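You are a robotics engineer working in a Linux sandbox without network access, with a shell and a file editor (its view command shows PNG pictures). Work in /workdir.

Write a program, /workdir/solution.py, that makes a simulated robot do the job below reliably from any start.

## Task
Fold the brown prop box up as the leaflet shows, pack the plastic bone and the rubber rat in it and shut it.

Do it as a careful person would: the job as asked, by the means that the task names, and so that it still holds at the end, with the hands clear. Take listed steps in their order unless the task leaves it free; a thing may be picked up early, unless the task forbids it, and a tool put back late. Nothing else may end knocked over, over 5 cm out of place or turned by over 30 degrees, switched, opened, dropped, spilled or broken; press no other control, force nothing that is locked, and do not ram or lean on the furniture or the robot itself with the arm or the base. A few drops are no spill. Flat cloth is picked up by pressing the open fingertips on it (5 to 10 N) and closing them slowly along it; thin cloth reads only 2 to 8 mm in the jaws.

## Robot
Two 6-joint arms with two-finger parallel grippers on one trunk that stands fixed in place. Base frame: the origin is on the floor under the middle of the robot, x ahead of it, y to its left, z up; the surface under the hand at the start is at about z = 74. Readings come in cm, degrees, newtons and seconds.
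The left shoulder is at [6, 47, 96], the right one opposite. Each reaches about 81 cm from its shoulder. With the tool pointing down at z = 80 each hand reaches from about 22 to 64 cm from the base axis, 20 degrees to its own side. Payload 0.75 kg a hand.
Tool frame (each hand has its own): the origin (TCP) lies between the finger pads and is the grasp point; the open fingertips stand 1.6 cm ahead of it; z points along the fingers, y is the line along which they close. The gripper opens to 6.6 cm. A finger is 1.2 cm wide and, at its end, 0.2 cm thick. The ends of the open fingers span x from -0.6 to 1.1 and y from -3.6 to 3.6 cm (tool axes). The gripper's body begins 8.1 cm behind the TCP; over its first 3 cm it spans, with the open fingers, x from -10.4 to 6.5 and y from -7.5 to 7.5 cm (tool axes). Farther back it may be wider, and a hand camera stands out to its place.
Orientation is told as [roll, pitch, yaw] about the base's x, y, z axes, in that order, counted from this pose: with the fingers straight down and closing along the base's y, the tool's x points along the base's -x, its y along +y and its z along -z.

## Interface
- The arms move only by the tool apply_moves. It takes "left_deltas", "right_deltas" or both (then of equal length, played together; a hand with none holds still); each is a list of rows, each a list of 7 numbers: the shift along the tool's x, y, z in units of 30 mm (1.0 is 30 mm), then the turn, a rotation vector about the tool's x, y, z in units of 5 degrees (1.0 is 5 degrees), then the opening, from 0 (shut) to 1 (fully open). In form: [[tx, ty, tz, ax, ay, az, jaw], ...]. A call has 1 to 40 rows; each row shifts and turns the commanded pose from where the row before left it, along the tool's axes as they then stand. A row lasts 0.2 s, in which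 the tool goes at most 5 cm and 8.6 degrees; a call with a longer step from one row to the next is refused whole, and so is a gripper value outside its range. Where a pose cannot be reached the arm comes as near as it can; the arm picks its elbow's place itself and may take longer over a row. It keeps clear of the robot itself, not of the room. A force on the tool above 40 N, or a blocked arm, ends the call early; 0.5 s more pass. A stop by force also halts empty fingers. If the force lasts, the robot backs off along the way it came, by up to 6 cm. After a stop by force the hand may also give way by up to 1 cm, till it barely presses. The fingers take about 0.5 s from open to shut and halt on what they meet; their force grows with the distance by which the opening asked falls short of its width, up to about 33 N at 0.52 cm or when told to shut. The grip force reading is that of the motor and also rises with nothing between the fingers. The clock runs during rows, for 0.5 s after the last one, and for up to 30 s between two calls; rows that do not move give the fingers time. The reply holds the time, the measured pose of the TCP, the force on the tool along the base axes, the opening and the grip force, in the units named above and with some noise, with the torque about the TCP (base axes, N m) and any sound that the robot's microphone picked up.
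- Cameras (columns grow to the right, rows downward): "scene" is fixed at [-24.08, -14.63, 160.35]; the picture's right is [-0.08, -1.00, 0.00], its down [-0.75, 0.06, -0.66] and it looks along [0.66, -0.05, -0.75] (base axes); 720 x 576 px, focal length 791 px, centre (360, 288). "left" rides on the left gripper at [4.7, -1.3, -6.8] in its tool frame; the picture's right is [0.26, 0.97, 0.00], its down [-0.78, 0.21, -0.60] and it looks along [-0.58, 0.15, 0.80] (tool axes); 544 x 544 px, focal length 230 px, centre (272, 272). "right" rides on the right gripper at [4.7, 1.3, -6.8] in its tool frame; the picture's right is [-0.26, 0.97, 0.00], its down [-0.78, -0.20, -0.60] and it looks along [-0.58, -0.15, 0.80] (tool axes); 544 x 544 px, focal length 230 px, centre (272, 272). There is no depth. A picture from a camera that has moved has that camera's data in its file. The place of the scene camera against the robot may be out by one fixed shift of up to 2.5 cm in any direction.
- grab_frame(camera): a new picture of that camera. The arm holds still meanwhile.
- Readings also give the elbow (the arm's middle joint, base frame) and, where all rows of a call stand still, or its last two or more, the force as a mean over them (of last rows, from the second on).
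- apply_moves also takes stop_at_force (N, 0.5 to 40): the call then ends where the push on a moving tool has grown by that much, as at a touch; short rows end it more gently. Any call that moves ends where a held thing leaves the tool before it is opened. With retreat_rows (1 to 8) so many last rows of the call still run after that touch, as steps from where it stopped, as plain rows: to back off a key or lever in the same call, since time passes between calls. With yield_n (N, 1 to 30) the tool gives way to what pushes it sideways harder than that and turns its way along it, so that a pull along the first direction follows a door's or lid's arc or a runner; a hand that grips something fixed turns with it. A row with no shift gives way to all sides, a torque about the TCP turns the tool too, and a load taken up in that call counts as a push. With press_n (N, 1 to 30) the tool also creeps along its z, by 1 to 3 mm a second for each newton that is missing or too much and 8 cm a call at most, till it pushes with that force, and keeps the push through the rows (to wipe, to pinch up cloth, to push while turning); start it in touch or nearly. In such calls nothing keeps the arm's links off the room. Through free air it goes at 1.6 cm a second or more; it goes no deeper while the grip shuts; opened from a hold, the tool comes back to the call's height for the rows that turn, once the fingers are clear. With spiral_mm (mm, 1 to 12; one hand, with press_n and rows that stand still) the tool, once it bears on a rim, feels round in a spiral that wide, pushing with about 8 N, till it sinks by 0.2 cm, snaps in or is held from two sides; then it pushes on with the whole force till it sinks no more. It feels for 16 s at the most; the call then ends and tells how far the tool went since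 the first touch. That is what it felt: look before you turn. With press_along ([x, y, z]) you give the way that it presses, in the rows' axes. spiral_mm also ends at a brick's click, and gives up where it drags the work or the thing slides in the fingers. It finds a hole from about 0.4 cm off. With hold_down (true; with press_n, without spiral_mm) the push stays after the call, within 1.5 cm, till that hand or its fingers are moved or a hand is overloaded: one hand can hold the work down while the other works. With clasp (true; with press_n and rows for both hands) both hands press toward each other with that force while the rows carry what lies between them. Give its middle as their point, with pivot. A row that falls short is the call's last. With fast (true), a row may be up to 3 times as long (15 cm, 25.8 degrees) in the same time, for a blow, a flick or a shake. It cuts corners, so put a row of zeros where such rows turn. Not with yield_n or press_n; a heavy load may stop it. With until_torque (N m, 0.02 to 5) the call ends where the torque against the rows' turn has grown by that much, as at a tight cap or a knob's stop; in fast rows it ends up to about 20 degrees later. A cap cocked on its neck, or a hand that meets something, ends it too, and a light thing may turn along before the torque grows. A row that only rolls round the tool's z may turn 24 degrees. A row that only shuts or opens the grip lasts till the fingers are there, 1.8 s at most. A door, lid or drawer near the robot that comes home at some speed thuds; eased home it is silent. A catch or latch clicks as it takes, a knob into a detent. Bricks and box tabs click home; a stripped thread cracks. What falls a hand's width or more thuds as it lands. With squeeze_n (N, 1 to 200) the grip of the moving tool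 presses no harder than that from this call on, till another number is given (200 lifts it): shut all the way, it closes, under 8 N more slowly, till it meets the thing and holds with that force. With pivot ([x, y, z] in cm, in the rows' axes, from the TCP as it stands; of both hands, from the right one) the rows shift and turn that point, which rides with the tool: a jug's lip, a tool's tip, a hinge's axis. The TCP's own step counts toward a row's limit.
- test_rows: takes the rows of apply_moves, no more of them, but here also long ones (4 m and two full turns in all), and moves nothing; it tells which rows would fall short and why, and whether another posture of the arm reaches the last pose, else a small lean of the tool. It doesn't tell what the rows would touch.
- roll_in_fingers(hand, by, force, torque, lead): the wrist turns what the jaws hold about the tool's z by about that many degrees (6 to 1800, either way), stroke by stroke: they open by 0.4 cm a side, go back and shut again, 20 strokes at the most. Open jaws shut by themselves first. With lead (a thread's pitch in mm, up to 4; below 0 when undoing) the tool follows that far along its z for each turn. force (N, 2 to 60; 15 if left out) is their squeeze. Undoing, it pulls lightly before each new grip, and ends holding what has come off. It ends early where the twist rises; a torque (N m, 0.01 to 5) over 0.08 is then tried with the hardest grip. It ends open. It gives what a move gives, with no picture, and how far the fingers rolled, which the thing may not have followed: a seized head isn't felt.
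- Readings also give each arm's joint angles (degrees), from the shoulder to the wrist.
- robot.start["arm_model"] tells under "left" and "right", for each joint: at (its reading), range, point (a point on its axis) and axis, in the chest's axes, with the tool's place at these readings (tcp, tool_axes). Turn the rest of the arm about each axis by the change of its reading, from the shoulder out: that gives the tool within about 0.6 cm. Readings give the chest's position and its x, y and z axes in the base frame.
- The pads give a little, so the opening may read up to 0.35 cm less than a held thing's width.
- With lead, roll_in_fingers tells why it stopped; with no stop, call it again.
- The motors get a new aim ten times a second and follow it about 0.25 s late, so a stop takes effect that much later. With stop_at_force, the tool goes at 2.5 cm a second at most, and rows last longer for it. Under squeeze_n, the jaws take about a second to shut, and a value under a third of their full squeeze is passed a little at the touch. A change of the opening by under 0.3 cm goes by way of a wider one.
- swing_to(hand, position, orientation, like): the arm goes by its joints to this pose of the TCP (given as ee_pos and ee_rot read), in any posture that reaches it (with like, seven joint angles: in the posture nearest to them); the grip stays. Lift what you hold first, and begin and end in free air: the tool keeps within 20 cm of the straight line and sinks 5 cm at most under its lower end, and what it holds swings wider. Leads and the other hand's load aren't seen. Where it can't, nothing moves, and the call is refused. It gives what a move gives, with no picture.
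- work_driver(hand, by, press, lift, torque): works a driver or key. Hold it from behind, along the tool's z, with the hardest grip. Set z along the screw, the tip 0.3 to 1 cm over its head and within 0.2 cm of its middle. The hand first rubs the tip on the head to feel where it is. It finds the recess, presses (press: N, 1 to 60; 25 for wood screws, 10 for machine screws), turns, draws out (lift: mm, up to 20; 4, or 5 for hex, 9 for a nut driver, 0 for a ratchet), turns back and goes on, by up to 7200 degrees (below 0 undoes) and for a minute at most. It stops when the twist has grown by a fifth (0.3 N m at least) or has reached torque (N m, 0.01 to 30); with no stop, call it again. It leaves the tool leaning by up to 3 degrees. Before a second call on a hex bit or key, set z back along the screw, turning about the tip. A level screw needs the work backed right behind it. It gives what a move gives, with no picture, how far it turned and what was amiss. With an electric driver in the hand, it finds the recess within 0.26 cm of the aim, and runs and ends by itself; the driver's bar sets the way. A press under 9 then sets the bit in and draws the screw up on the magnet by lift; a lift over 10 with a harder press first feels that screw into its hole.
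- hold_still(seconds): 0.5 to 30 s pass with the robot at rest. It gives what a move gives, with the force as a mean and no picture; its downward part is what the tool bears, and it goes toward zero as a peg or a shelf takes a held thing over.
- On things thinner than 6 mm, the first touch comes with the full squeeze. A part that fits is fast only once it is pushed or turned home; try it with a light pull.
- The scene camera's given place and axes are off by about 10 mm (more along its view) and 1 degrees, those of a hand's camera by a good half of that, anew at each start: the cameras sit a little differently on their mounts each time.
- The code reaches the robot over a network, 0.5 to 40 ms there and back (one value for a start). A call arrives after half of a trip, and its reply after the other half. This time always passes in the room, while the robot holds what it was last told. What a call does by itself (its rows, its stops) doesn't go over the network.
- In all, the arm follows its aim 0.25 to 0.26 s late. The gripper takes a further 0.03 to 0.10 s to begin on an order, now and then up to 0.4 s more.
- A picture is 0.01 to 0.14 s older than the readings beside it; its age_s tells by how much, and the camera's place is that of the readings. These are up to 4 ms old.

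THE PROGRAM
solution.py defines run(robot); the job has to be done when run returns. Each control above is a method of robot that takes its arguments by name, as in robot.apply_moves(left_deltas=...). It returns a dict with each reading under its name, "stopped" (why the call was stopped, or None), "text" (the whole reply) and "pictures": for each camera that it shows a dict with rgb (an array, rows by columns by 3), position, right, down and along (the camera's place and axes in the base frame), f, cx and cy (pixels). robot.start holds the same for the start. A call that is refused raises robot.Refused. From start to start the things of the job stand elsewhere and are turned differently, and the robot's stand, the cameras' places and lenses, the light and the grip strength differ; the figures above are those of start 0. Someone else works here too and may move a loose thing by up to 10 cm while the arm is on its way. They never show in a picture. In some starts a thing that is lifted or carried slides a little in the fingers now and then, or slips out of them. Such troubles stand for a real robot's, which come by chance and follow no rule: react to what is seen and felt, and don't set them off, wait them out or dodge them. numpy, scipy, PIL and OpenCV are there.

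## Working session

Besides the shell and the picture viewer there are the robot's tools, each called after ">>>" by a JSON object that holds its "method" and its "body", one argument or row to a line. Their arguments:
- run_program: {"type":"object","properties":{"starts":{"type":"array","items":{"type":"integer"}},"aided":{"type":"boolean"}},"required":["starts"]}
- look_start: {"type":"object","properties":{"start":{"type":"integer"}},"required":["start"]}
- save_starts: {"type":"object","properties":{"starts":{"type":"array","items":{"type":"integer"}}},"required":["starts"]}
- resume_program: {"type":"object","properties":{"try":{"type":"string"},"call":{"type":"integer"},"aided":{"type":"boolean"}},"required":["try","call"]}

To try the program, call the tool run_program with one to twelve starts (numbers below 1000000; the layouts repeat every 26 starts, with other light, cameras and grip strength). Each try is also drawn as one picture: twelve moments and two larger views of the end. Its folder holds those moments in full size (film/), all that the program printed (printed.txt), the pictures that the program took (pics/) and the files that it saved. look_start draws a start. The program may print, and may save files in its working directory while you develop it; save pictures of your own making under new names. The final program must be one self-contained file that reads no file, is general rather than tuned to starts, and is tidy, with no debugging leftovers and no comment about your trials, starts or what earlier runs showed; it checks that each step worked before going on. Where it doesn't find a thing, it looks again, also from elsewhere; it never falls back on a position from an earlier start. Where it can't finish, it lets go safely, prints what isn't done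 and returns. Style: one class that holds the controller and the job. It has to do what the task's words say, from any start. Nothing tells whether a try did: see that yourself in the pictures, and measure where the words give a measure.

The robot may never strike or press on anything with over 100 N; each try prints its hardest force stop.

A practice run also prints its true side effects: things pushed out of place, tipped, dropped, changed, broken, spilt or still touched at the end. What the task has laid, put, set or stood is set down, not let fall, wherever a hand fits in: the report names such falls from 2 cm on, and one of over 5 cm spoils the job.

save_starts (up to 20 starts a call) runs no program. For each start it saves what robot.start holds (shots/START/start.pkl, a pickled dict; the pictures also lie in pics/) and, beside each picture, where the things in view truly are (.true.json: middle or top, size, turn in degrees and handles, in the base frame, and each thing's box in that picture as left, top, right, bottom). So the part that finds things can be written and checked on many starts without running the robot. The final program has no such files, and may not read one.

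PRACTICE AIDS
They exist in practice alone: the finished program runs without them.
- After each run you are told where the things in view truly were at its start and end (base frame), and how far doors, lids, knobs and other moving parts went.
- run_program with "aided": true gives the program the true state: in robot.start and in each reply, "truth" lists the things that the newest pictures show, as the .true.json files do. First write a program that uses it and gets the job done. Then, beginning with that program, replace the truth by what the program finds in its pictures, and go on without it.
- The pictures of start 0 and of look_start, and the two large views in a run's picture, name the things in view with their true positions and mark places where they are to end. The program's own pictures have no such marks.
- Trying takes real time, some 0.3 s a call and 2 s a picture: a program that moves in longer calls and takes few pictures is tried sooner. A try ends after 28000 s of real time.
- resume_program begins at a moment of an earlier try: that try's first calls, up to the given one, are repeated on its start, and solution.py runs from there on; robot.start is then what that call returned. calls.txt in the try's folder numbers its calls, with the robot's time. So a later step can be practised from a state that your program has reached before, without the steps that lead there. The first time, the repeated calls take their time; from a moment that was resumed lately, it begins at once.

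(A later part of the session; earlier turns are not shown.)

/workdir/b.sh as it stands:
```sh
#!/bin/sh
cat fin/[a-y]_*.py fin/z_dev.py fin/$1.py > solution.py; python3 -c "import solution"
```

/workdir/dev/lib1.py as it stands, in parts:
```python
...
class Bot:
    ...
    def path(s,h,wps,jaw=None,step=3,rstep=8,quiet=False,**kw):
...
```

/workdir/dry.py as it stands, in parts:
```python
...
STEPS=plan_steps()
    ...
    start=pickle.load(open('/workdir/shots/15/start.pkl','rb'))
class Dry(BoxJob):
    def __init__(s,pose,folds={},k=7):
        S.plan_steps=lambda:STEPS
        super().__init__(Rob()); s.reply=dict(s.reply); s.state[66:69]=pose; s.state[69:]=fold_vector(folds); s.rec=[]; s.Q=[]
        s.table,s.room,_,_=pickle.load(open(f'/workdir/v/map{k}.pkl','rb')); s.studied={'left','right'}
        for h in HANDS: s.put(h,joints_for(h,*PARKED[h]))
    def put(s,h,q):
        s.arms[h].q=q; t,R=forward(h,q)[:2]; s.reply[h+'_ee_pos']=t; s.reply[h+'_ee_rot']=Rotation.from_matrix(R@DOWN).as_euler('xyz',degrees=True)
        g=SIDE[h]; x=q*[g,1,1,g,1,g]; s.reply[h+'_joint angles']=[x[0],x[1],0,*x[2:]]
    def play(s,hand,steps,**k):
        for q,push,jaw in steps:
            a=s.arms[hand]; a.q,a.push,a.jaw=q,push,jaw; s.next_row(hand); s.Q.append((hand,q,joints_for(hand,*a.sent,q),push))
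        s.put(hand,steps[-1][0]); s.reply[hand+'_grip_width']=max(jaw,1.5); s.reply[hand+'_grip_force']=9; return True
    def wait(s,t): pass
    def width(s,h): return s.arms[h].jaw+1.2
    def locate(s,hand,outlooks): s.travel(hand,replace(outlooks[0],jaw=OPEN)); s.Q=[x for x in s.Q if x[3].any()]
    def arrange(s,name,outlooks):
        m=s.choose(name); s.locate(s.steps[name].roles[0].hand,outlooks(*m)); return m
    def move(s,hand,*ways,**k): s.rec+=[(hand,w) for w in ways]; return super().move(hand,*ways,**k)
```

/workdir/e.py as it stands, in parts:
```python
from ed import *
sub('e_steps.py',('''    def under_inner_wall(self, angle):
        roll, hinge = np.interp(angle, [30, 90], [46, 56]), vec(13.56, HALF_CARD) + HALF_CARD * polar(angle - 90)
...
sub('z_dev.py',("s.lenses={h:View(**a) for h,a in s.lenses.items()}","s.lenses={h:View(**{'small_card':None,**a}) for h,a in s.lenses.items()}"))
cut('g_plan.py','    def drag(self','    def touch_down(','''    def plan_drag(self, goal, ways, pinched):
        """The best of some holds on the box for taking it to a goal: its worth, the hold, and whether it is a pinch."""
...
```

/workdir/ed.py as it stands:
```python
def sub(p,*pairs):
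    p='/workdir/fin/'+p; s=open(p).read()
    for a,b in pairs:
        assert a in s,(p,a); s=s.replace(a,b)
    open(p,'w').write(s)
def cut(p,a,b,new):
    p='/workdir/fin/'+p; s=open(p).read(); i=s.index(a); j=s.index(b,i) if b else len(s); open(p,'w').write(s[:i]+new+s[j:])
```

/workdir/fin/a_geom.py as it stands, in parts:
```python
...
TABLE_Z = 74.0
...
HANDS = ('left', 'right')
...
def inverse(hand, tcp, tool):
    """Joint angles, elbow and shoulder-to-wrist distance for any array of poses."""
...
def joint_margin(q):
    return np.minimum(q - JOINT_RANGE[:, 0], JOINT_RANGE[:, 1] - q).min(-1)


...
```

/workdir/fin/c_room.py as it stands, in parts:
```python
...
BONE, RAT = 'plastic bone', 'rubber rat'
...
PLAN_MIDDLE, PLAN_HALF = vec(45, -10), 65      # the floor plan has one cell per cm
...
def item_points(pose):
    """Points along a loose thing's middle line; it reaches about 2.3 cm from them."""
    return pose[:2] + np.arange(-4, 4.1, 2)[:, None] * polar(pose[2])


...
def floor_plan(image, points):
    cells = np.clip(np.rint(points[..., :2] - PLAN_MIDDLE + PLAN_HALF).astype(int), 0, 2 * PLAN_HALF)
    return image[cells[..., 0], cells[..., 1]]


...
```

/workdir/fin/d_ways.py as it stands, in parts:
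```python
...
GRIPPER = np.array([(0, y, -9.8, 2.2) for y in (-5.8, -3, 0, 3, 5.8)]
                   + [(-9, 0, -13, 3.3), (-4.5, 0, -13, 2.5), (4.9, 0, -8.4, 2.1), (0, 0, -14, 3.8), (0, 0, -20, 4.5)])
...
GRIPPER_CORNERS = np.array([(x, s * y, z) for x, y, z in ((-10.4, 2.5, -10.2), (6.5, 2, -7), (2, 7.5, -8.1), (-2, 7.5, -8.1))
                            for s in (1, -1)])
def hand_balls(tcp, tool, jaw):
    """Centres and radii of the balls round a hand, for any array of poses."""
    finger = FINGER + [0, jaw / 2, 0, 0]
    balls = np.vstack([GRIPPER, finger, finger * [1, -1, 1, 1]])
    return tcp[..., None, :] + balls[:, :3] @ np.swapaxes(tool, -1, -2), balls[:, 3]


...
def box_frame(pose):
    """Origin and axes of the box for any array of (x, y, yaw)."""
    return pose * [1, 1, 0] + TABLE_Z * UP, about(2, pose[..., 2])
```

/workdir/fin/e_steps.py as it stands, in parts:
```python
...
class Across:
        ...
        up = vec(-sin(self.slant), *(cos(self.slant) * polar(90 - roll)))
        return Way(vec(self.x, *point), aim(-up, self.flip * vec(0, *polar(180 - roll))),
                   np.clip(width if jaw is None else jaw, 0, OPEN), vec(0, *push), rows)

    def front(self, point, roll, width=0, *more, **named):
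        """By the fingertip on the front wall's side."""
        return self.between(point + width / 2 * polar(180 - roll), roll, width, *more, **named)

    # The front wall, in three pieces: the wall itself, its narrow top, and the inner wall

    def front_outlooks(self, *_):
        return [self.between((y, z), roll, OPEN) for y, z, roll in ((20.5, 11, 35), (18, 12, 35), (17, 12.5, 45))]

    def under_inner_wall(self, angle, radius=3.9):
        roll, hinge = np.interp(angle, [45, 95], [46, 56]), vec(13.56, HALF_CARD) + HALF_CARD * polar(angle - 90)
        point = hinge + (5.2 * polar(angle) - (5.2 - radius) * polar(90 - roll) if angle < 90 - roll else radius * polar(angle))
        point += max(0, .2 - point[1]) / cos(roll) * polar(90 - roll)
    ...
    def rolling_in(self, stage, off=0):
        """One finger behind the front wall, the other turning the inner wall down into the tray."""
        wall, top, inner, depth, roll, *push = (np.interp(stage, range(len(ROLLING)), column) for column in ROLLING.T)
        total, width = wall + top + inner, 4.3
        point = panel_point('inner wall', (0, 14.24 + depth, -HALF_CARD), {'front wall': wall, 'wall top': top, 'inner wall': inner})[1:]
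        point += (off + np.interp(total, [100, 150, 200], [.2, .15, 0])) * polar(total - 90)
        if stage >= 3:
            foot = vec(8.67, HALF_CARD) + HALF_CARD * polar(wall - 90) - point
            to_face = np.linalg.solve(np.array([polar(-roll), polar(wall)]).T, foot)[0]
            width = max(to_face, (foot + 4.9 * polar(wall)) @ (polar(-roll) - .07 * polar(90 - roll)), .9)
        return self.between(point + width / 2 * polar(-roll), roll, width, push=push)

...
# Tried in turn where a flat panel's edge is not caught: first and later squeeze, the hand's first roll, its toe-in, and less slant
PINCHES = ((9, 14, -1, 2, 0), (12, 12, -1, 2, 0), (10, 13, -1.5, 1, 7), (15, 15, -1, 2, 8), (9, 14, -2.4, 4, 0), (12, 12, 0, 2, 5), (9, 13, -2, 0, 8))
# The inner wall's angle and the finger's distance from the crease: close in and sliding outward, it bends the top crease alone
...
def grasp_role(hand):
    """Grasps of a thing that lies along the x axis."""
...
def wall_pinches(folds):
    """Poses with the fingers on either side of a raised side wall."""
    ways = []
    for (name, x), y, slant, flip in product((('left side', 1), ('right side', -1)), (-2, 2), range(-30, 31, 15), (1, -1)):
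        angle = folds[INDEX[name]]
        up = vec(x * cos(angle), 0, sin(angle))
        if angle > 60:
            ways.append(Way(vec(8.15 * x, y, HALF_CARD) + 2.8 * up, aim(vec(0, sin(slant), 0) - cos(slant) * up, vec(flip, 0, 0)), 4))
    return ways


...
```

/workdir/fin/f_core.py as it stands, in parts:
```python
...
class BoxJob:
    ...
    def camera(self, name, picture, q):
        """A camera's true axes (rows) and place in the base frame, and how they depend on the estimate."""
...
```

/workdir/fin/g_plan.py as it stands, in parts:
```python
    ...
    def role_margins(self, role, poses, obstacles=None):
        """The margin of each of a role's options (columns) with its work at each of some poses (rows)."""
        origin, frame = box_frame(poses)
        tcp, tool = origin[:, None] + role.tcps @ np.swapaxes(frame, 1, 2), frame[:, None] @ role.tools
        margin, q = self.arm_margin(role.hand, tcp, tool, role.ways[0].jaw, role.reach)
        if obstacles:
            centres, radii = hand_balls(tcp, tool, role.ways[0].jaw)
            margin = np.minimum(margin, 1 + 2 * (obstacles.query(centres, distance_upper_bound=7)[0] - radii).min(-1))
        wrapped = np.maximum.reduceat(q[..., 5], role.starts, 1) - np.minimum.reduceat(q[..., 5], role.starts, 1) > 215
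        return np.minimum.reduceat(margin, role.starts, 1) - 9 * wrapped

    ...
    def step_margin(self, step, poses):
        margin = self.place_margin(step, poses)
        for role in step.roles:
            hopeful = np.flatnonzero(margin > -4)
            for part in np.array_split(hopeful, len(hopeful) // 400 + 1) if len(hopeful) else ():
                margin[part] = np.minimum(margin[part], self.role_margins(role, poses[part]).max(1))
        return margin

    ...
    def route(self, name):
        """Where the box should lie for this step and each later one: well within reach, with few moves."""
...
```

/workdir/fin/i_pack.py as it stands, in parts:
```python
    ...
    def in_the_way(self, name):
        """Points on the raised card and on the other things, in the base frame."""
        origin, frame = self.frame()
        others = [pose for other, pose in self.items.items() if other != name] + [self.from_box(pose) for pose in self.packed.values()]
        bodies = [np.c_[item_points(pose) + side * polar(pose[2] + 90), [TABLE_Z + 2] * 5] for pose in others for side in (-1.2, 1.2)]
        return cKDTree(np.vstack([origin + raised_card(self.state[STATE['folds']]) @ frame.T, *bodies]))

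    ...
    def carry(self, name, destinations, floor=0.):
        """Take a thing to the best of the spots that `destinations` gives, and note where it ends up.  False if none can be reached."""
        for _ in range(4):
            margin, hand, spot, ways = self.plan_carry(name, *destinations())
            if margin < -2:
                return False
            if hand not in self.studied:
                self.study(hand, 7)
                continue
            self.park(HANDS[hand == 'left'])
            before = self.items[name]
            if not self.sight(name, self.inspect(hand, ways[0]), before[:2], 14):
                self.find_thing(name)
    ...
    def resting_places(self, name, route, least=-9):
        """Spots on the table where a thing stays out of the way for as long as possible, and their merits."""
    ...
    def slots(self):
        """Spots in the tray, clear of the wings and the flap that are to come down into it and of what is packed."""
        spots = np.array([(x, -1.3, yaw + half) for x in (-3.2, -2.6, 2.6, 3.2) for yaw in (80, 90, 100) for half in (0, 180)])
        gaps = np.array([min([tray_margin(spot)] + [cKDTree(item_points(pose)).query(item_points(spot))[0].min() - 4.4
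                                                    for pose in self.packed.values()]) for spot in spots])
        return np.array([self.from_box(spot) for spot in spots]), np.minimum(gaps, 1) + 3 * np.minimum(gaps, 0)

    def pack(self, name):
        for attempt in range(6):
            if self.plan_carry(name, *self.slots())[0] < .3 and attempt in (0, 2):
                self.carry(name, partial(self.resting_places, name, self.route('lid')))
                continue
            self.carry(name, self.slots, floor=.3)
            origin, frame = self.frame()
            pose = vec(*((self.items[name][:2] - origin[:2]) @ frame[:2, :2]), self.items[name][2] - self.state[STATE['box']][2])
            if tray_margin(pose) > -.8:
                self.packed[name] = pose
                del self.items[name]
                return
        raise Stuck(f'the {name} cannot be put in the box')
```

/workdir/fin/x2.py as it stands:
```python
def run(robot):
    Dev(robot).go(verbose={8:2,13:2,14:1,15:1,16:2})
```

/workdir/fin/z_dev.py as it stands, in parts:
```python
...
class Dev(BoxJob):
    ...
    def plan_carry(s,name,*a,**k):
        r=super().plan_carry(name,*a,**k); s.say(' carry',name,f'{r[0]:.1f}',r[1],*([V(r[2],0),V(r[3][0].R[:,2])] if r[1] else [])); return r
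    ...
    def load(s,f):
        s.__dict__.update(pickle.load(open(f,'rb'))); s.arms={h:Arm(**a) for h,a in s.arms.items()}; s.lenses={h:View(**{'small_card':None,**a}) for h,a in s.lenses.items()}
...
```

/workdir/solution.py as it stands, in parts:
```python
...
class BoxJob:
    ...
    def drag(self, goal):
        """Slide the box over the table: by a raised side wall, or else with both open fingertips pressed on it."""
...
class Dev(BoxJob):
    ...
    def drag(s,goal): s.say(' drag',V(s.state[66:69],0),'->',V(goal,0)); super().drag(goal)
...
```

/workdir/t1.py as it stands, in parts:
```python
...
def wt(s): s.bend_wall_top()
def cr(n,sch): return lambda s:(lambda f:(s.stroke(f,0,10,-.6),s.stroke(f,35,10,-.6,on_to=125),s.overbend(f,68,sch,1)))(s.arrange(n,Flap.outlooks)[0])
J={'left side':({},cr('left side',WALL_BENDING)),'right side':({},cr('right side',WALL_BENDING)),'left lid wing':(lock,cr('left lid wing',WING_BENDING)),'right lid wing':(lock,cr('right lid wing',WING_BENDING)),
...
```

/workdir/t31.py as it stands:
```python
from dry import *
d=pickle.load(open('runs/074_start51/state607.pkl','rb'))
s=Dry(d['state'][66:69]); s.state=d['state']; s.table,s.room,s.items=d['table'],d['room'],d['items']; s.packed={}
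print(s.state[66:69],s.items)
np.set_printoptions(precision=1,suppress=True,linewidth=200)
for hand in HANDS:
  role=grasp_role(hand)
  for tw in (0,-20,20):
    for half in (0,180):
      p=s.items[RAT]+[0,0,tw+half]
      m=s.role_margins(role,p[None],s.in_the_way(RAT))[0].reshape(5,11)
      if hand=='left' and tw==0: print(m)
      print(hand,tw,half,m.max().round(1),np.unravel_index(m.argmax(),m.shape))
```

```bash
cd /workdir; cat >> t31.py <<'E'
role=grasp_role('left')
for half,row in ((0,0),(180,4)):
 for k in ((6,7,8,9) if half==0 else (4,3,2,1)):
  p=s.items[RAT]+[0,0,half]; o,f=box_frame(p); i=(row*11+k)*2
  tcp=o+role.tcps[i:i+2]@f.T; tool=f@role.tools[i:i+2]
  q,elbow,stretch=inverse('left',tcp,tool)
  corners = tcp[..., None, :] + GRIPPER_CORNERS @ np.swapaxes(tool, -1, -2)
  balls, radii = hand_balls(tcp, tool, 5.6)
  forearm = elbow[..., None, :] + (balls[..., len(GRIPPER) - 1, :] - elbow)[..., None, :] * np.arange(4)[:, None] / 4
  r=floor_plan(s.room, balls) - radii
  print(half,k,np.round([x.min() for x in (joint_margin(q)/4-1,(q[:,4]-12)/4,59.5-stretch,(corners[..., 2].min(-1) - TABLE_Z) * 3,r,floor_plan(s.room, forearm)-4,1+2*(s.in_the_way(RAT).query(balls)[0]-radii))],1),r.min(0).argmin(),balls[0,r.min(0).argmin()],q[0])
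im=np.dstack([(s.table>0)*120+(s.room>0)*100]*3).astype(np.uint8)
K=5; im=cv2.resize(im,None,fx=K,fy=K,interpolation=cv2.INTER_NEAREST)
def px(p): c=(np.array(p[:2])-PLAN_MIDDLE+PLAN_HALF+.5)*K; return int(c[1]),int(c[0])
for p in s.items.values():
    for q in item_points(p): cv2.circle(im,px(q),8,(255,0,0),-1)
for b in np.vstack([balls[0],forearm[0]]): cv2.circle(im,px(b),2,(0,120,255),-1)
sc=cv2.imread(glob.glob('shots/25/*scene.png')[0] if glob.glob('shots/25/*scene.png') else glob.glob('shots/25/pics/*scene.png')[0])
cv2.imwrite('v/a.png',np.hstack([cv2.resize(im[::-1,::-1],(576,576)),sc]))
E
sed -i '1a import glob' t31.py; python3 t31.py | tail -8
```

```text
0 6 [-1.9 12.  -1.1 18.8  0.2 -0.5 11.4] 5 [55.  19.3 86.6] [ -36.8   73.7   24.7   15.2   60.  -147.8]
0 7 [ 0.7  6.7  1.7 16.8 -1.8 -3.5 11.6] 5 [55.3 21.5 84.7] [ -34.4   63.1   47.9    8.6   38.9 -143.4]
0 8 [ 1.7  3.1  4.  13.7 -3.8 -5.5  9.6] 5 [55.7 23.4 82.5] [ -31.7   59.1   59.1   -7.6   24.4 -127.3]
0 9 [ 2.   1.3  5.6  6.6 -5.8 -5.5  8.3] 5 [56.5 24.8 80. ] [-28.9  58.   65.8 -46.3  17.1 -88.1]
180 4 [-3.1 13.2 -1.5 19.   5.4 -0.5 10.9] 7 [58.1 14.7 83.2] [-37.1  78.4  14.9  14.7  64.9  33.3]
180 3 [ 0.5  7.   1.3 17.   4.  -2.5 12.2] 9 [53.5 14.1 93.7] [-34.8  63.9  45.9   8.7  40.1  36.4]
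180 2 [ 1.6  3.3  3.7 12.8  0.  -5.5 10.1] 9 [53.  17.5 92.3] [-32.1  59.4  57.9  -6.8  25.2  51.6]
180 1 [ 2.   1.3  5.5  8.2 -3.  -5.5  8.6] 9 [52.9 20.7 90.5] [-29.3  58.   65.1 -44.2  17.3  89.6]
```

View /workdir/v/a.png

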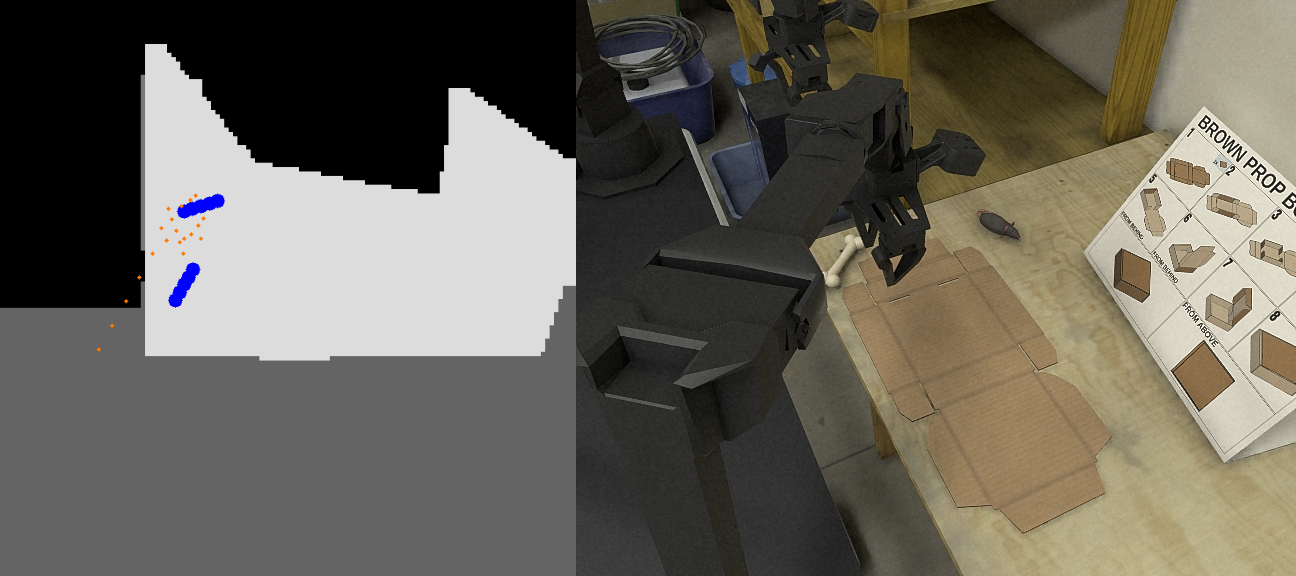

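```bash
cd /workdir; python3 - <<'E'
from ed import *
sub('g_plan.py',
("            margin = np.minimum(margin, 1 + 2 * (obstacles.query(centres, distance_upper_bound=7)[0] - radii).min(-1))",
 "            room = (obstacles.query(centres, distance_upper_bound=7)[0] - radii).min(-1)\n            margin = np.min([margin, 1 + 2 * room, joint_margin(q) - 5.5], 0)"))
E
./b.sh x2; cat > t32.py <<'E'
from dry import *
import os
np.set_printoptions(precision=1,suppress=True,linewidth=200)
def rep(s,tag):
  for n in s.items:
    out=[]
    for hand in HANDS:
      role=grasp_role(hand); picks=s.items[n]+np.outer([0,180,-20,160,20,200],[0,0,1])
      m=s.role_margins(role,picks,s.in_the_way(n)); i,k=np.unravel_index(m.argmax(),m.shape)
      o,f=box_frame(picks[i]); q,_,st=inverse(hand,o+role.tcps[2*k]@f.T,f@role.tools[2*k])
      out.append((m.max(),hand,i,k//11,k%11,q[1].round(),st.round(1)))
    b=max(out)
    if b[0]<1.5: print(tag,n,s.items[n],'%.1f'%b[0],*b[1:],'%.1f'%s.plan_carry(n,*s.slots())[0])
d=pickle.load(open('runs/074_start51/state607.pkl','rb'))
s=Dry(d['state'][66:69]); s.state=d['state']; s.table,s.room,s.items=d['table'],d['room'],d['items']; rep(s,'51')
for k in range(26):
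    if os.path.exists(f'v/map{k}.pkl'):
        s=Dry((41,-9,6),{'left side':90,'right side':90,'front wall':90,'wall top':90,'inner wall':90},k); s.items=pickle.load(open(f'v/map{k}.pkl','rb'))[2]; rep(s,k)
E
ls v/map*.pkl | wc -l; python3 t32.py
```

```text
8
51 rubber rat [ 63.6   9.8 108. ] -2.3 left 5 4 2 61.0 56.3 -2.5
0 rubber rat [ 51.3  -1.9 120. ] 1.5 right 3 4 5 60.0 56.8 1.5
1 rubber rat [65.1 15.2 78. ] 0.7 left 4 0 6 63.0 57.8 -0.1
23 rubber rat [69.9 19.7 24. ] 0.3 left 2 2 0 63.0 55.9 -1.7
```

```bash
cd /workdir; cat > t33.py <<'E'
from dry import *
import glob
d=pickle.load(open('runs/074_start51/state607.pkl','rb'))
s=Dry(d['state'][66:69]); s.state=d['state']; room=d['room']
cells=np.moveaxis(np.indices(room.shape),0,-1)+PLAN_MIDDLE-PLAN_HALF
b=cells[(room<0)&(cells[...,1]>20)]; c=b[np.argmin(b@[.55,.83])]; print(c)
ims=[]
for f in sorted(glob.glob('runs/074_start51/shot*.pkl')):
    x=pickle.load(open(f,'rb')); cam,pic,q=x['shot']; pic=dict(pic); im=cv2.imdecode(pic['rgb'],1)[...,::-1].copy(); s.state=x['state'] if cam!='scene' else d['state']
    if len(ims)<6 and cam!='left' and int(f[-7:-4])<20 or f[-7:-4] in('610','622'):
        axes,eye,_=s.camera(cam,pic,q)
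        P=(np.array([[*c,z] for z in (74,84,94,104)])-eye)@axes.T
        if (P[:,2]>3).all():
            uv=P[:,:2]/P[:,2:]*pic['f']+[pic['cx'],pic['cy']]
            for u in uv: cv2.circle(im,tuple(int(v) for v in u),4,(0,0,255),-1)
            ims.append(cv2.resize(im,(500,500)))
ims+=[ims[0]*0]*6
cv2.imwrite('v/a.png',np.vstack([np.hstack(ims[:3]),np.hstack(ims[3:6])]))
E
python3 t33.py
```

```text
[41. 24.]
```

View /workdir/v/a.png

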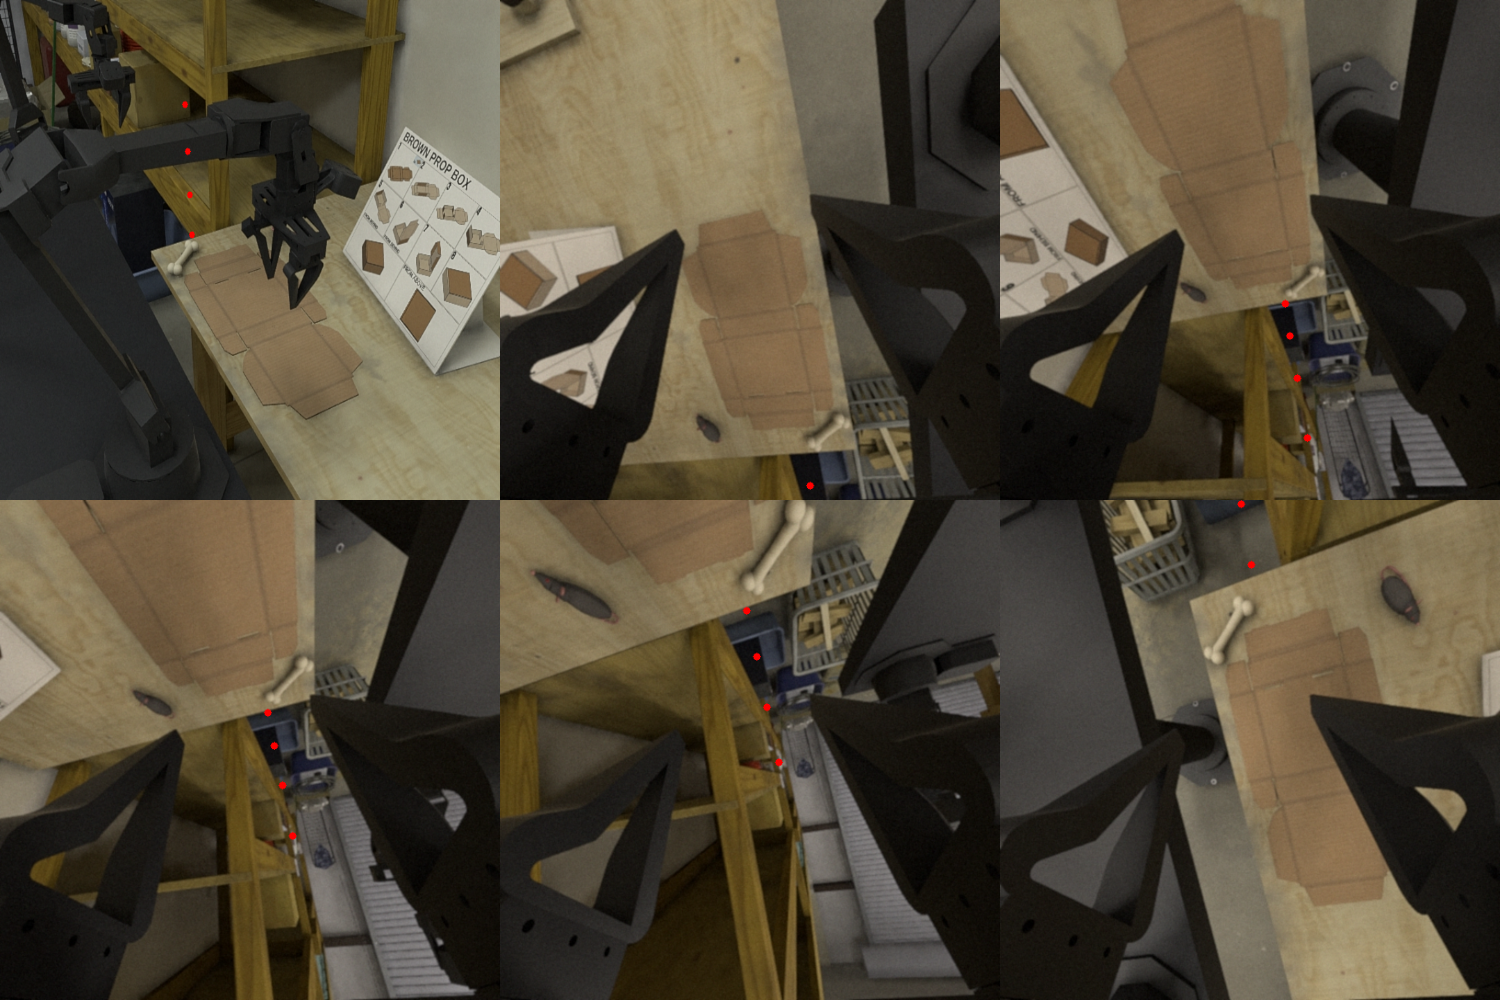

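```bash
cd /workdir; python3 - <<'E'
from ed import *
sub('g_plan.py',("np.min([margin, 1 + 2 * room, joint_margin(q) - 5.5], 0)","np.min([margin, 1 + np.minimum(2 * room, 3 * room), 3 * (joint_margin(q) - 5.5)], 0)"))
import re
p='fin/i_pack.py'; t=open(p).read(); print(t.count('margin < -2')); open(p,'w').write(t.replace('margin < -2','margin < -4'))
E
./b.sh x2; python3 t32.py; cat > t34.py <<'E'
from dry import *
import glob
np.set_printoptions(precision=1,suppress=True,linewidth=200)
for run in sorted(glob.glob('runs/07[48]_start*')):
    fs=sorted(glob.glob(run+'/state*.pkl'),key=lambda f:int(f.split('state')[-1][:-4])); d=pickle.load(open(fs[min(2,len(fs)-1)],'rb'))
    s=Dry((41,-9,6),{'left side':90,'right side':90,'front wall':90,'wall top':90,'inner wall':90}); s.table,s.room,s.items=d['table'],d['room'],d['items']
    print(run[5:],*[f"{n[-3:]}{s.items[n][:2].round()} {s.plan_carry(n,*s.slots())[0]:.1f}" for n in s.items])
E
python3 t34.py; sed -i 's/s.stroke(f,0,10,-.6),s.stroke(f,35,10,-.6,on_to=125)/s.stroke(f,0,PINCHES[2]),s.stroke(f,35,PINCHES[0],on_to=125)/' t1.py; sed -i 's/^class Dry(BoxJob):/class Dry(BoxJob):\n    def pinch(s,n,k): return PINCHES[k]/' dry.py; python3 t1.py "left side" "left lid wing" "wall top" "lid flap" 2>&1 | cut -c1-250
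```

```text
2
51 rubber rat [ 63.6   9.8 108. ] -2.3 left 5 4 2 61.0 56.3 -2.5
0 rubber rat [ 51.3  -1.9 120. ] 1.5 right 3 4 5 60.0 56.8 1.5
1 rubber rat [65.1 15.2 78. ] 0.7 left 4 0 6 63.0 57.8 -0.1
23 rubber rat [69.9 19.7 24. ] 0.3 left 2 2 0 63.0 55.9 -39.6
074_start0 rat[52. -2.] 1.1 one[31.  2.] 2.1
074_start20 rat[51. 22.] 0.8 one[56. 13.] 0.8
074_start23 rat[69. 20.] -3.0 one[47. 20.] 0.8
074_start24 rat[ 55. -21.] 1.5 one[38. 10.] 2.0
074_start29 rat[64. 23.] -2.8 one[37. 23.] 1.3
074_start31 rat[59.  7.] 0.8 one[41. 18.] 1.2
074_start36 rat[53.  7.] 0.9 one[39.  6.] 1.9
074_start37 rat[65. 16.] -0.5 one[41. 27.] 0.8
074_start40 rat[55.  9.] 0.5 one[28. 12.] 1.9
074_start48 rat[49. 16.] 0.8 one[29. 18.] 2.1
074_start51 rat[64. 10.] -2.5 one[35. 14.] 1.5
074_start9 rat[55. 20.] 0.9 one[43. 23.] 0.8
078_start13 rat[54. 14.] 0.6 one[30. 13.] 2.3
078_start23 rat[69. 20.] -3.0 one[47. 20.] 0.8
078_start29 rat[64. 23.] -2.8 one[37. 23.] 1.3
078_start31 rat[60.  8.] 0.6 one[41. 18.] 1.2
078_start36 rat[53.  7.] 0.9 one[38.  6.] 1.9
078_start4 rat[54.  9.] 0.8 one[38. 10.] 2.3
078_start40 rat[55.  9.] 0.7 one[28. 12.] 1.9
078_start48 rat[49. 16.] 0.8 one[29. 18.] 2.1
078_start51 rat[64. 10.] -2.5 one[35. 14.] 1.5
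078_start62 rat[52.  7.] 0.9 one[38.  7.] 2.1
078_start66 rat[55.  9.] -2.0 one[29. 12.] 2.0
078_start9 rat[55. 20.] 0.9 one[42. 23.] 0.8
left side 158 {'ok': 13, 'limit': 1} (array([ 40., -26.,  18.]), 'lim', array([ 29.,  48.,  74.,  -3.,  62., -79.]), array([ 33.,  32., 111., -51.,  13., -28.]))
left lid wing 739 {'ok': 7, 'limit': 7} (array([ 48., -26., -18.]), 'lim', array([ -4.,  38.,  94.,  -5.,  52., -74.]), array([  0.,  26., 122., -54.,  15., -21.])) (array([ 48., -22., -18.]), 'lim', array([  1.,  38.,  95.,  -5.,  53., -69.]), array
wall top 202 {'ok': 13, 'limit': 1} (array([42., -4., 18.]), 'lim', array([  49.,   58.,   62.,   42.,   48., -139.]), array([ -39.,   13.,  134., -100.,   22.,   37.]))
lid flap 1369 {'ok': 14}
```

```bash
cd /workdir; sed 's/PINCHES\[2\]/PINCHES[0]/' t1.py > t1b.py; python3 t1b.py "left lid wing" "right lid wing" "right side" 2>&1 | cut -c1-250 & python3 t1.py "right lid wing" "right side" | cut -c1-250; wait; cat > t35.py <<'E'
from dry import *
import glob
np.set_printoptions(precision=1,suppress=True,linewidth=200)
F={'left side':90,'right side':90,'front wall':90,'wall top':90,'inner wall':90,'left lid wing':95,'right lid wing':95,'lid flap':70,'back wall':28}
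def go(s,tag):
    r=s.route('lid'); s.state[66:69]=r['lid']; r=s.route('lid'); a=s.plan_carry(RAT,*s.slots()); b=s.plan_carry(RAT,*s.resting_places(RAT,r)); print(tag,s.state[66:69],s.items[RAT],'%.1f'%a[0],a[1],'%.1f'%b[0],b[1],b[2])
for k in (23,1):
    s=Dry((41,-9,6),F,k); s.items=pickle.load(open(f'v/map{k}.pkl','rb'))[2]; go(s,k)
for run in ('074_start23','074_start29','078_start29','074_start51','078_start51','078_start66','074_start37'):
    fs=sorted(glob.glob('runs/'+run+'/state*.pkl'),key=lambda f:int(f.split('state')[-1][:-4])); d=pickle.load(open(fs[min(2,len(fs)-1)],'rb'))
    s=Dry((41,-9,6),F); s.table,s.room,s.items=d['table'],d['room'],d['items']; go(s,run)
E
python3 t35.py
```

```text
right lid wing 680 {'ok': 14}
right side 431 {'ok': 14}
left lid wing 739 {'ok': 14}
right lid wing 680 {'ok': 14}
right side 431 {'ok': 14}
23 [41. -9.  6.] [69.9 19.7 24. ] -39.6 right 0.3 left [ 38.  12. -30.]
1 [41. -9.  6.] [65.1 15.2 78. ] -0.1 left 0.5 left [ 32.  24. 300.]
074_start23 [41. -9.  6.] [69.3 20.3 24. ] -3.0 left -1.8 left [ 36.  18. 270.]
074_start29 [41. -9.  6.] [63.9 22.7 84. ] -2.8 left 1.7 left [ 30.  12. 300.]
078_start29 [41. -9.  6.] [63.9 22.7 84. ] -2.8 left 1.7 left [ 30.  12. 300.]
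074_start51 [41. -9.  6.] [ 63.6   9.8 108. ] -2.5 left -2.5 left [ 48.  12. 300.]
078_start51 [41. -9.  6.] [ 63.6   9.8 108. ] -2.5 left -2.5 left [ 48.  12. 300.]
078_start66 [ 44. -20.   6.] [55.2  8.9 66. ] -15.5 right -23.9 left [ 26. -26.  90.]
074_start37 [41. -9.  6.] [65.1 15.8 42. ] -0.5 left 1.5 left [ 30.  22. 300.]
```

```bash
cd /workdir; cat > t35.py <<'E'
from dry import *
import glob
np.set_printoptions(precision=0,suppress=True,linewidth=200)
F={'left side':90,'right side':90,'front wall':90,'wall top':90,'inner wall':90,'left lid wing':95,'right lid wing':95,'lid flap':70,'back wall':28}
def go(s,tag):
    r=s.route('left lid wing'); o=f"{tag} bw{r['back wall']}{s.step_margin(STEPS['back wall'],r['back wall'][None])[0]:.1f} lid{r['lid']}{s.step_margin(STEPS['lid'],r['lid'][None])[0]:.1f}"; s.state[66:69]=r['back wall']; r=s.route('lid')
    for n in s.items:
        a=s.plan_carry(n,*s.slots()); o+=f' |{s.items[n]} {a[0]:.1f} {a[1]}'
        if a[0]<.3: b=s.plan_carry(n,*s.resting_places(n,r)); o+=f' rest {b[0]:.1f} {b[1]} {b[2]}'
    print(o,flush=True)
for run in sys.argv[1:]:
    fs=sorted(glob.glob('runs/'+run+'/state*.pkl'),key=lambda f:int(f.split('state')[-1][:-4])); d=pickle.load(open(fs[min(2,len(fs)-1)],'rb'))
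    s=Dry((38,-9,6),F); s.table,s.room,s.items=d['table'],d['room'],d['items']; go(s,run)
E
python3 t35.py 078_start66 078_start40 074_start40 078_start36 078_start62 074_start36 & python3 t35.py 078_start4 078_start13 078_start51 078_start29 078_start23 078_start31; wait
```

```text
078_start4 bw[38. -9.  6.]3.3 lid[38. -9.  6.]2.9 |[ 54.   9. 174.] 0.9 left |[38. 10. 36.] 2.6 right
078_start66 bw[38. -9.  6.]3.3 lid[38. -9.  6.]1.6 |[55.  9. 66.] 0.5 left |[29. 12. 48.] 2.0 right
078_start13 bw[38. -9.  6.]3.3 lid[38. -9.  6.]1.9 |[ 54.  14. 162.] 0.7 left |[30. 13. 54.] 2.3 right
078_start40 bw[38. -9.  6.]3.3 lid[38. -9.  6.]0.5 |[55.  9. 66.] 0.7 left |[28. 12. 48.] 1.9 right
078_start51 bw[ 40. -10.   6.]3.1 lid[ 40. -10.   6.]3.0 |[ 64.  10. 108.] -2.5 left rest -2.5 left [ 48.  12. 300.] |[35. 14. 42.] 1.5 right
074_start40 bw[38. -9.  6.]3.3 lid[38. -9.  6.]0.5 |[55.  9. 66.] 0.5 left |[28. 12. 48.] 1.9 right
078_start29 bw[38. -9.  6.]3.3 lid[38. -9.  6.]2.9 |[64. 23. 84.] 0.5 left |[37. 23. 12.] 2.3 left
078_start36 bw[38. -9.  6.]3.0 lid[38. -9.  6.]2.5 |[53.  7. 54.] 1.1 left |[38.  6. 24.] 1.9 right
078_start23 bw[ 40. -10.   6.]3.1 lid[ 40. -10.   6.]3.0 |[69. 20. 24.] -3.0 left rest -1.8 left [ 34.  18. 270.] |[47. 20. 36.] 0.7 left
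078_start62 bw[38. -9.  6.]3.3 lid[38. -9.  6.]2.9 |[52.  7. 54.] 1.1 left |[38.  7. 24.] 1.8 right
074_start36 bw[38. -9.  6.]3.0 lid[38. -9.  6.]2.5 |[53.  7. 54.] 1.1 left |[39.  6. 24.] 1.9 right
078_start31 bw[38. -9.  6.]3.3 lid[38. -9.  6.]2.9 |[60.  8. 72.] 0.9 left |[41. 18.  0.] 1.6 left
```

```bash
cd /workdir; python3 - <<'E'
from ed import *
sub('e_steps.py',("(10, 13, -1.5, 1, 7)","(10, 13, -1.5, 1, 4)"))
sub('i_pack.py',("""            if self.plan_carry(name, *self.slots())[0] < .3 and attempt in (0, 2):
""","""            margin = self.plan_carry(name, *self.slots())[0]
            if margin < -4 and attempt == 1:
                self.drag(self.route('back wall')['back wall'])
            elif margin < .3 and attempt in (0, 2):
"""))
open('fin/x2.py','w').write("def run(robot):\n    Dev(robot).go(verbose={9:1,13:1,14:1,15:1,16:2})\n")
E
./b.sh x2; python3 -m pyflakes solution.py 2>/dev/null | head; python3 -c "import solution"
```

```text
(no output)
```

>>> {"method": "run_program", "body": {
  "starts": [2,4,6,8,13,18,19,21,36,40,51,29],
  "aided": true
}}

```text
start 2: the program ran to its end; ended at 1760 s after 819 calls; force stops 70, the hardest at 40 N; side effects: none; picture: runs/079_start2/film.png
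truly, at the start (base frame, cm): brown prop box middle [48.1, -6.6, 74.1], turned 177.0 degrees; plastic bone middle [30.3, 10.6, 75.2], turned -90.0 degrees; brown prop box inside top [48.1, -6.8, 74.3], turned 177.0 degrees; rubber rat middle [62.1, 10.2, 75.3], turned -44.0 degrees; brown prop box right back ear middle [37.0, -17.2, 74.1], turned to 0.0 degrees (shut 90.0, open 0.0); brown prop box right side middle [37.5, -6.2, 74.1], turned to 0.0 degrees (shut 90.0, open 0.0); brown prop box right front ear middle [38.0, 5.1, 74.1], turned to -0.0 degrees (shut 90.0, open 0.0); brown prop box inner wall middle [48.8, 10.0, 74.1], turned to 0.0 degrees (shut 90.0, open 0.0); brown prop box wall top middle [48.7, 7.3, 74.1], turned to -0.0 degrees (shut 90.0, open 0.0); brown prop box back wall middle [47.6, -17.8, 74.1], turned to -0.0 degrees (shut 90.0, open 0.0); brown prop box right lid wing middle [37.5, -28.2, 74.1], turned to 0.0 degrees (shut 90.0, open 0.0); brown prop box front wall middle [48.6, 4.5, 74.1], turned to -0.0 degrees (shut 90.0, open 0.0); brown prop box lid middle [47.1, -28.3, 74.1], turned to 0.0 degrees (shut 90.0, open 0.0); brown prop box left front ear middle [59.2, 4.1, 74.1], turned to -0.0 degrees (shut 90.0, open 0.0); brown prop box left back ear middle [58.2, -18.2, 74.1], turned to 0.0 degrees (shut 90.0, open 0.0); brown prop box left side middle [58.7, -7.1, 74.1], turned to 0.0 degrees (shut 90.0, open 0.0)
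truly, at the end (base frame, cm): brown prop box middle [33.0, -10.5, 74.1], turned -171.0 degrees; plastic bone middle [51.2, 11.2, 75.2], turned -150.0 degrees; brown prop box inside top [33.0, -10.6, 74.3], turned -171.0 degrees; rubber rat middle [42.7, 18.1, 75.3], turned -14.0 degrees; brown prop box lid flap middle [37.7, -42.0, 74.1], turned to -0.0 degrees (shut 90.0, open 0.0); brown prop box right lid wing middle [26.7, -33.7, 74.2], turned to 0.1 degrees (shut 90.0, open 0.0); brown prop box lid middle [36.2, -31.9, 74.2], turned to -0.0 degrees (shut 90.0, open 0.0); brown prop box wall top middle [31.2, 1.2, 78.3], turned to 12.6 degrees (shut 90.0, open 0.0); brown prop box inner wall middle [31.5, -0.6, 80.0], turned to 81.8 degrees (shut 90.0, open 0.0); brown prop box left lid wing middle [45.7, -30.8, 74.2], turned to 0.1 degrees (shut 90.0, open 0.0); brown prop box right back ear middle [28.8, -19.7, 76.7], turned to 85.2 degrees (shut 90.0, open 0.0); brown prop box back wall middle [34.6, -21.5, 74.2], turned to 0.0 degrees (shut 90.0, open 0.0); brown prop box front wall middle [31.5, -0.4, 76.1], turned to 52.2 degrees (shut 90.0, open 0.0); brown prop box right front ear middle [26.4, -2.8, 76.7], turned to 85.5 degrees (shut 90.0, open 0.0); brown prop box left back ear middle [39.9, -18.1, 76.9], turned to 84.4 degrees (shut 90.0, open 0.0); brown prop box left front ear middle [37.2, -1.0, 77.0], turned to 82.9 degrees (shut 90.0, open 0.0)
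truly, parts that move: brown prop box right back ear turns from 90 (shut) to 0 (open) degrees: 0 at the start, -27.8 to 148.5 on the way, 85.2 at the end; brown prop box right side turns from 90 (shut) to 0 (open) degrees: 0 at the start, 0 to 147.6 on the way, 87.6 at the end; brown prop box right front ear turns from 90 (shut) to 0 (open) degrees: -0 at the start, -27.4 to 142.8 on the way, 85.5 at the end; brown prop box inner wall turns from 90 (shut) to 0 (open) degrees: 0 at the start, 0 to 137.8 on the way, 81.8 at the end; brown prop box wall top turns from 90 (shut) to 0 (open) degrees: -0 at the start, -1.5 to 27.5 on the way, 12.6 at the end; brown prop box back wall turns from 90 (shut) to 0 (open) degrees: -0 at the start, -1.9 to 2.5 on the way, 0 at the end; brown prop box right lid wing turns from 90 (shut) to 0 (open) degrees: 0 at the start, 0 to 0.2 on the way, 0.1 at the end; brown prop box front wall turns from 90 (shut) to 0 (open) degrees: -0 at the start, -0.2 to 90.7 on the way, 52.2 at the end
Not done: locking the front wall; raising the left lid wing; raising the right lid wing; creasing the lid flap; raising the back wall; packing the rubber rat; packing the plastic bone; shutting the lid

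start 4: the program ran to its end; ended at 1442 s after 604 calls; force stops 4, the hardest at 55 N; side effects: none; picture: runs/079_start4/film.png
truly, at the start (base frame, cm): brown prop box middle [50.7, -17.1, 74.1], turned -172.0 degrees; plastic bone middle [38.7, 10.1, 75.2], turned -147.0 degrees; brown prop box inside top [50.7, -17.2, 74.3], turned -172.0 degrees; rubber rat middle [54.7, 8.7, 75.3], turned 175.0 degrees; brown prop box right side middle [40.2, -18.6, 74.1], turned to 0.0 degrees (shut 90.0, open 0.0); brown prop box right back ear middle [41.8, -29.6, 74.1], turned to 0.0 degrees (shut 90.0, open 0.0); brown prop box right front ear middle [38.6, -7.5, 74.1], turned to -0.0 degrees (shut 90.0, open 0.0); brown prop box back wall middle [52.3, -28.1, 74.1], turned to -0.0 degrees (shut 90.0, open 0.0); brown prop box front wall middle [49.1, -6.0, 74.1], turned to -0.0 degrees (shut 90.0, open 0.0); brown prop box wall top middle [48.7, -3.3, 74.1], turned to -0.0 degrees (shut 90.0, open 0.0); brown prop box right lid wing middle [44.4, -40.3, 74.1], turned to 0.0 degrees (shut 90.0, open 0.0); brown prop box inner wall middle [48.3, -0.6, 74.1], turned to 0.0 degrees (shut 90.0, open 0.0); brown prop box left side middle [61.2, -15.5, 74.1], turned to 0.0 degrees (shut 90.0, open 0.0); brown prop box lid middle [53.8, -38.6, 74.1], turned to 0.0 degrees (shut 90.0, open 0.0); brown prop box left back ear middle [62.8, -26.5, 74.1], turned to 0.0 degrees (shut 90.0, open 0.0); brown prop box left front ear middle [59.6, -4.4, 74.1], turned to -0.0 degrees (shut 90.0, open 0.0)
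truly, at the end (base frame, cm): brown prop box middle [40.4, -5.8, 74.1], turned -172.0 degrees; plastic bone middle [37.9, -7.3, 75.5], turned 108.0 degrees; brown prop box inside top [40.4, -6.0, 74.3], turned -172.0 degrees; rubber rat middle [43.1, -7.9, 75.6], turned 105.0 degrees; brown prop box wall top middle [39.3, 2.4, 79.0], turned to 94.7 degrees (shut 90.0, open 0.0); brown prop box front wall middle [39.2, 2.8, 76.6], turned to 89.5 degrees (shut 90.0, open 0.0); brown prop box inner wall middle [39.3, 2.1, 76.6], turned to 84.4 degrees (shut 90.0, open 0.0); brown prop box lid flap middle [39.4, 1.6, 77.0], turned to 86.9 degrees (shut 90.0, open 0.0); brown prop box right back ear middle [36.1, -14.8, 76.6], turned to 89.4 degrees (shut 90.0, open 0.0); brown prop box back wall middle [41.5, -14.5, 76.6], turned to 87.5 degrees (shut 90.0, open 0.0); brown prop box right side middle [32.3, -6.9, 76.6], turned to 89.8 degrees (shut 90.0, open 0.0); brown prop box right lid wing middle [33.1, -7.2, 77.1], turned to 98.3 degrees (shut 90.0, open 0.0); brown prop box lid middle [40.5, -6.5, 79.0], turned to 92.8 degrees (shut 90.0, open 0.0)
truly, parts that move: brown prop box right side turns from 90 (shut) to 0 (open) degrees: 0 at the start, 0 to 146.8 on the way, 89.8 at the end; brown prop box right back ear turns from 90 (shut) to 0 (open) degrees: 0 at the start, -25 to 148.5 on the way, 89.4 at the end; brown prop box right front ear turns from 90 (shut) to 0 (open) degrees: -0 at the start, -24.6 to 147.1 on the way, 89.6 at the end; brown prop box back wall turns from 90 (shut) to 0 (open) degrees: -0 at the start, -0.4 to 90.5 on the way, 87.5 at the end; brown prop box front wall turns from 90 (shut) to 0 (open) degrees: -0 at the start, -0.4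 to 91.6 on the way, 89.5 at the end; brown prop box wall top turns from 90 (shut) to 0 (open) degrees: -0 at the start, -0.1 to 111.9 on the way, 94.7 at the end; brown prop box right lid wing turns from 90 (shut) to 0 (open) degrees: 0 at the start, 0 to 168.1 on the way, 98.3 at the end; brown prop box inner wall turns from 90 (shut) to 0 (open) degrees: 0 at the start, -0.1 to 109 on the way, 84.4 at the end

start 6: the program ran to its end; ended at 1724 s after 810 calls; force stops 93, the hardest at 40 N; side effects: none; picture: runs/079_start6/film.png
truly, at the start (base frame, cm): brown prop box middle [46.8, -8.8, 74.1], turned -173.0 degrees; plastic bone middle [30.3, 12.5, 75.2], turned -115.0 degrees; brown prop box inside top [46.8, -9.0, 74.3], turned -173.0 degrees; rubber rat middle [59.5, 12.9, 75.3], turned 117.0 degrees; brown prop box right back ear middle [37.6, -21.1, 74.1], turned to 0.0 degrees (shut 90.0, open 0.0); brown prop box right side middle [36.2, -10.1, 74.1], turned to 0.0 degrees (shut 90.0, open 0.0); brown prop box back wall middle [48.1, -19.9, 74.1], turned to -0.0 degrees (shut 90.0, open 0.0); brown prop box right lid wing middle [39.8, -31.9, 74.1], turned to 0.0 degrees (shut 90.0, open 0.0); brown prop box lid middle [49.3, -30.4, 74.1], turned to 0.0 degrees (shut 90.0, open 0.0); brown prop box right front ear middle [34.9, 1.1, 74.1], turned to -0.0 degrees (shut 90.0, open 0.0); brown prop box front wall middle [45.5, 2.2, 74.1], turned to -0.0 degrees (shut 90.0, open 0.0); brown prop box left back ear middle [58.6, -18.6, 74.1], turned to 0.0 degrees (shut 90.0, open 0.0); brown prop box left side middle [57.3, -7.6, 74.1], turned to 0.0 degrees (shut 90.0, open 0.0); brown prop box wall top middle [45.2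, 5.0, 74.1], turned to -0.0 degrees (shut 90.0, open 0.0); brown prop box left lid wing middle [58.9, -29.6, 74.1], turned to 0.0 degrees (shut 90.0, open 0.0); brown prop box inner wall middle [44.8, 7.7, 74.1], turned to 0.0 degrees (shut 90.0, open 0.0)
truly, at the end (base frame, cm): brown prop box middle [33.0, -8.0, 74.1], turned -168.0 degrees; plastic bone middle [47.2, 9.8, 75.2], turned -60.0 degrees; brown prop box inside top [33.0, -8.2, 74.3], turned -168.0 degrees; rubber rat middle [59.5, 12.9, 75.3], turned 117.0 degrees; brown prop box lid flap middle [39.4, -39.2, 74.2], turned to 0.6 degrees (shut 90.0, open 0.0); brown prop box right lid wing middle [28.0, -31.6, 74.2], turned to 0.4 degrees (shut 90.0, open 0.0); brown prop box wall top middle [30.6, 3.5, 78.4], turned to 19.7 degrees (shut 90.0, open 0.0); brown prop box inner wall middle [31.0, 1.5, 79.8], turned to 79.8 degrees (shut 90.0, open 0.0); brown prop box lid middle [37.4, -29.3, 74.2], turned to -0.0 degrees (shut 90.0, open 0.0); brown prop box front wall middle [30.9, 1.9, 76.1], turned to 52.1 degrees (shut 90.0, open 0.0); brown prop box right front ear middle [26.0, -0.8, 76.7], turned to 85.8 degrees (shut 90.0, open 0.0); brown prop box left lid wing middle [46.8, -27.7, 74.2], turned to 0.1 degrees (shut 90.0, open 0.0); brown prop box right back ear middle [29.3, -17.4, 76.7], turned to 87.0 degrees (shut 90.0, open 0.0); brown prop box back wall middle [35.2, -18.9, 74.2], turned to 0.0 degrees (shut 90.0, open 0.0); brown prop box left back ear middle [40.4, -15.6, 76.9], turned to 76.9 degrees (shut 90.0, open 0.0); brown prop box right side middle [24.9, -9.7, 76.6], turned to 88.0 degrees (shut 90.0, open 0.0)
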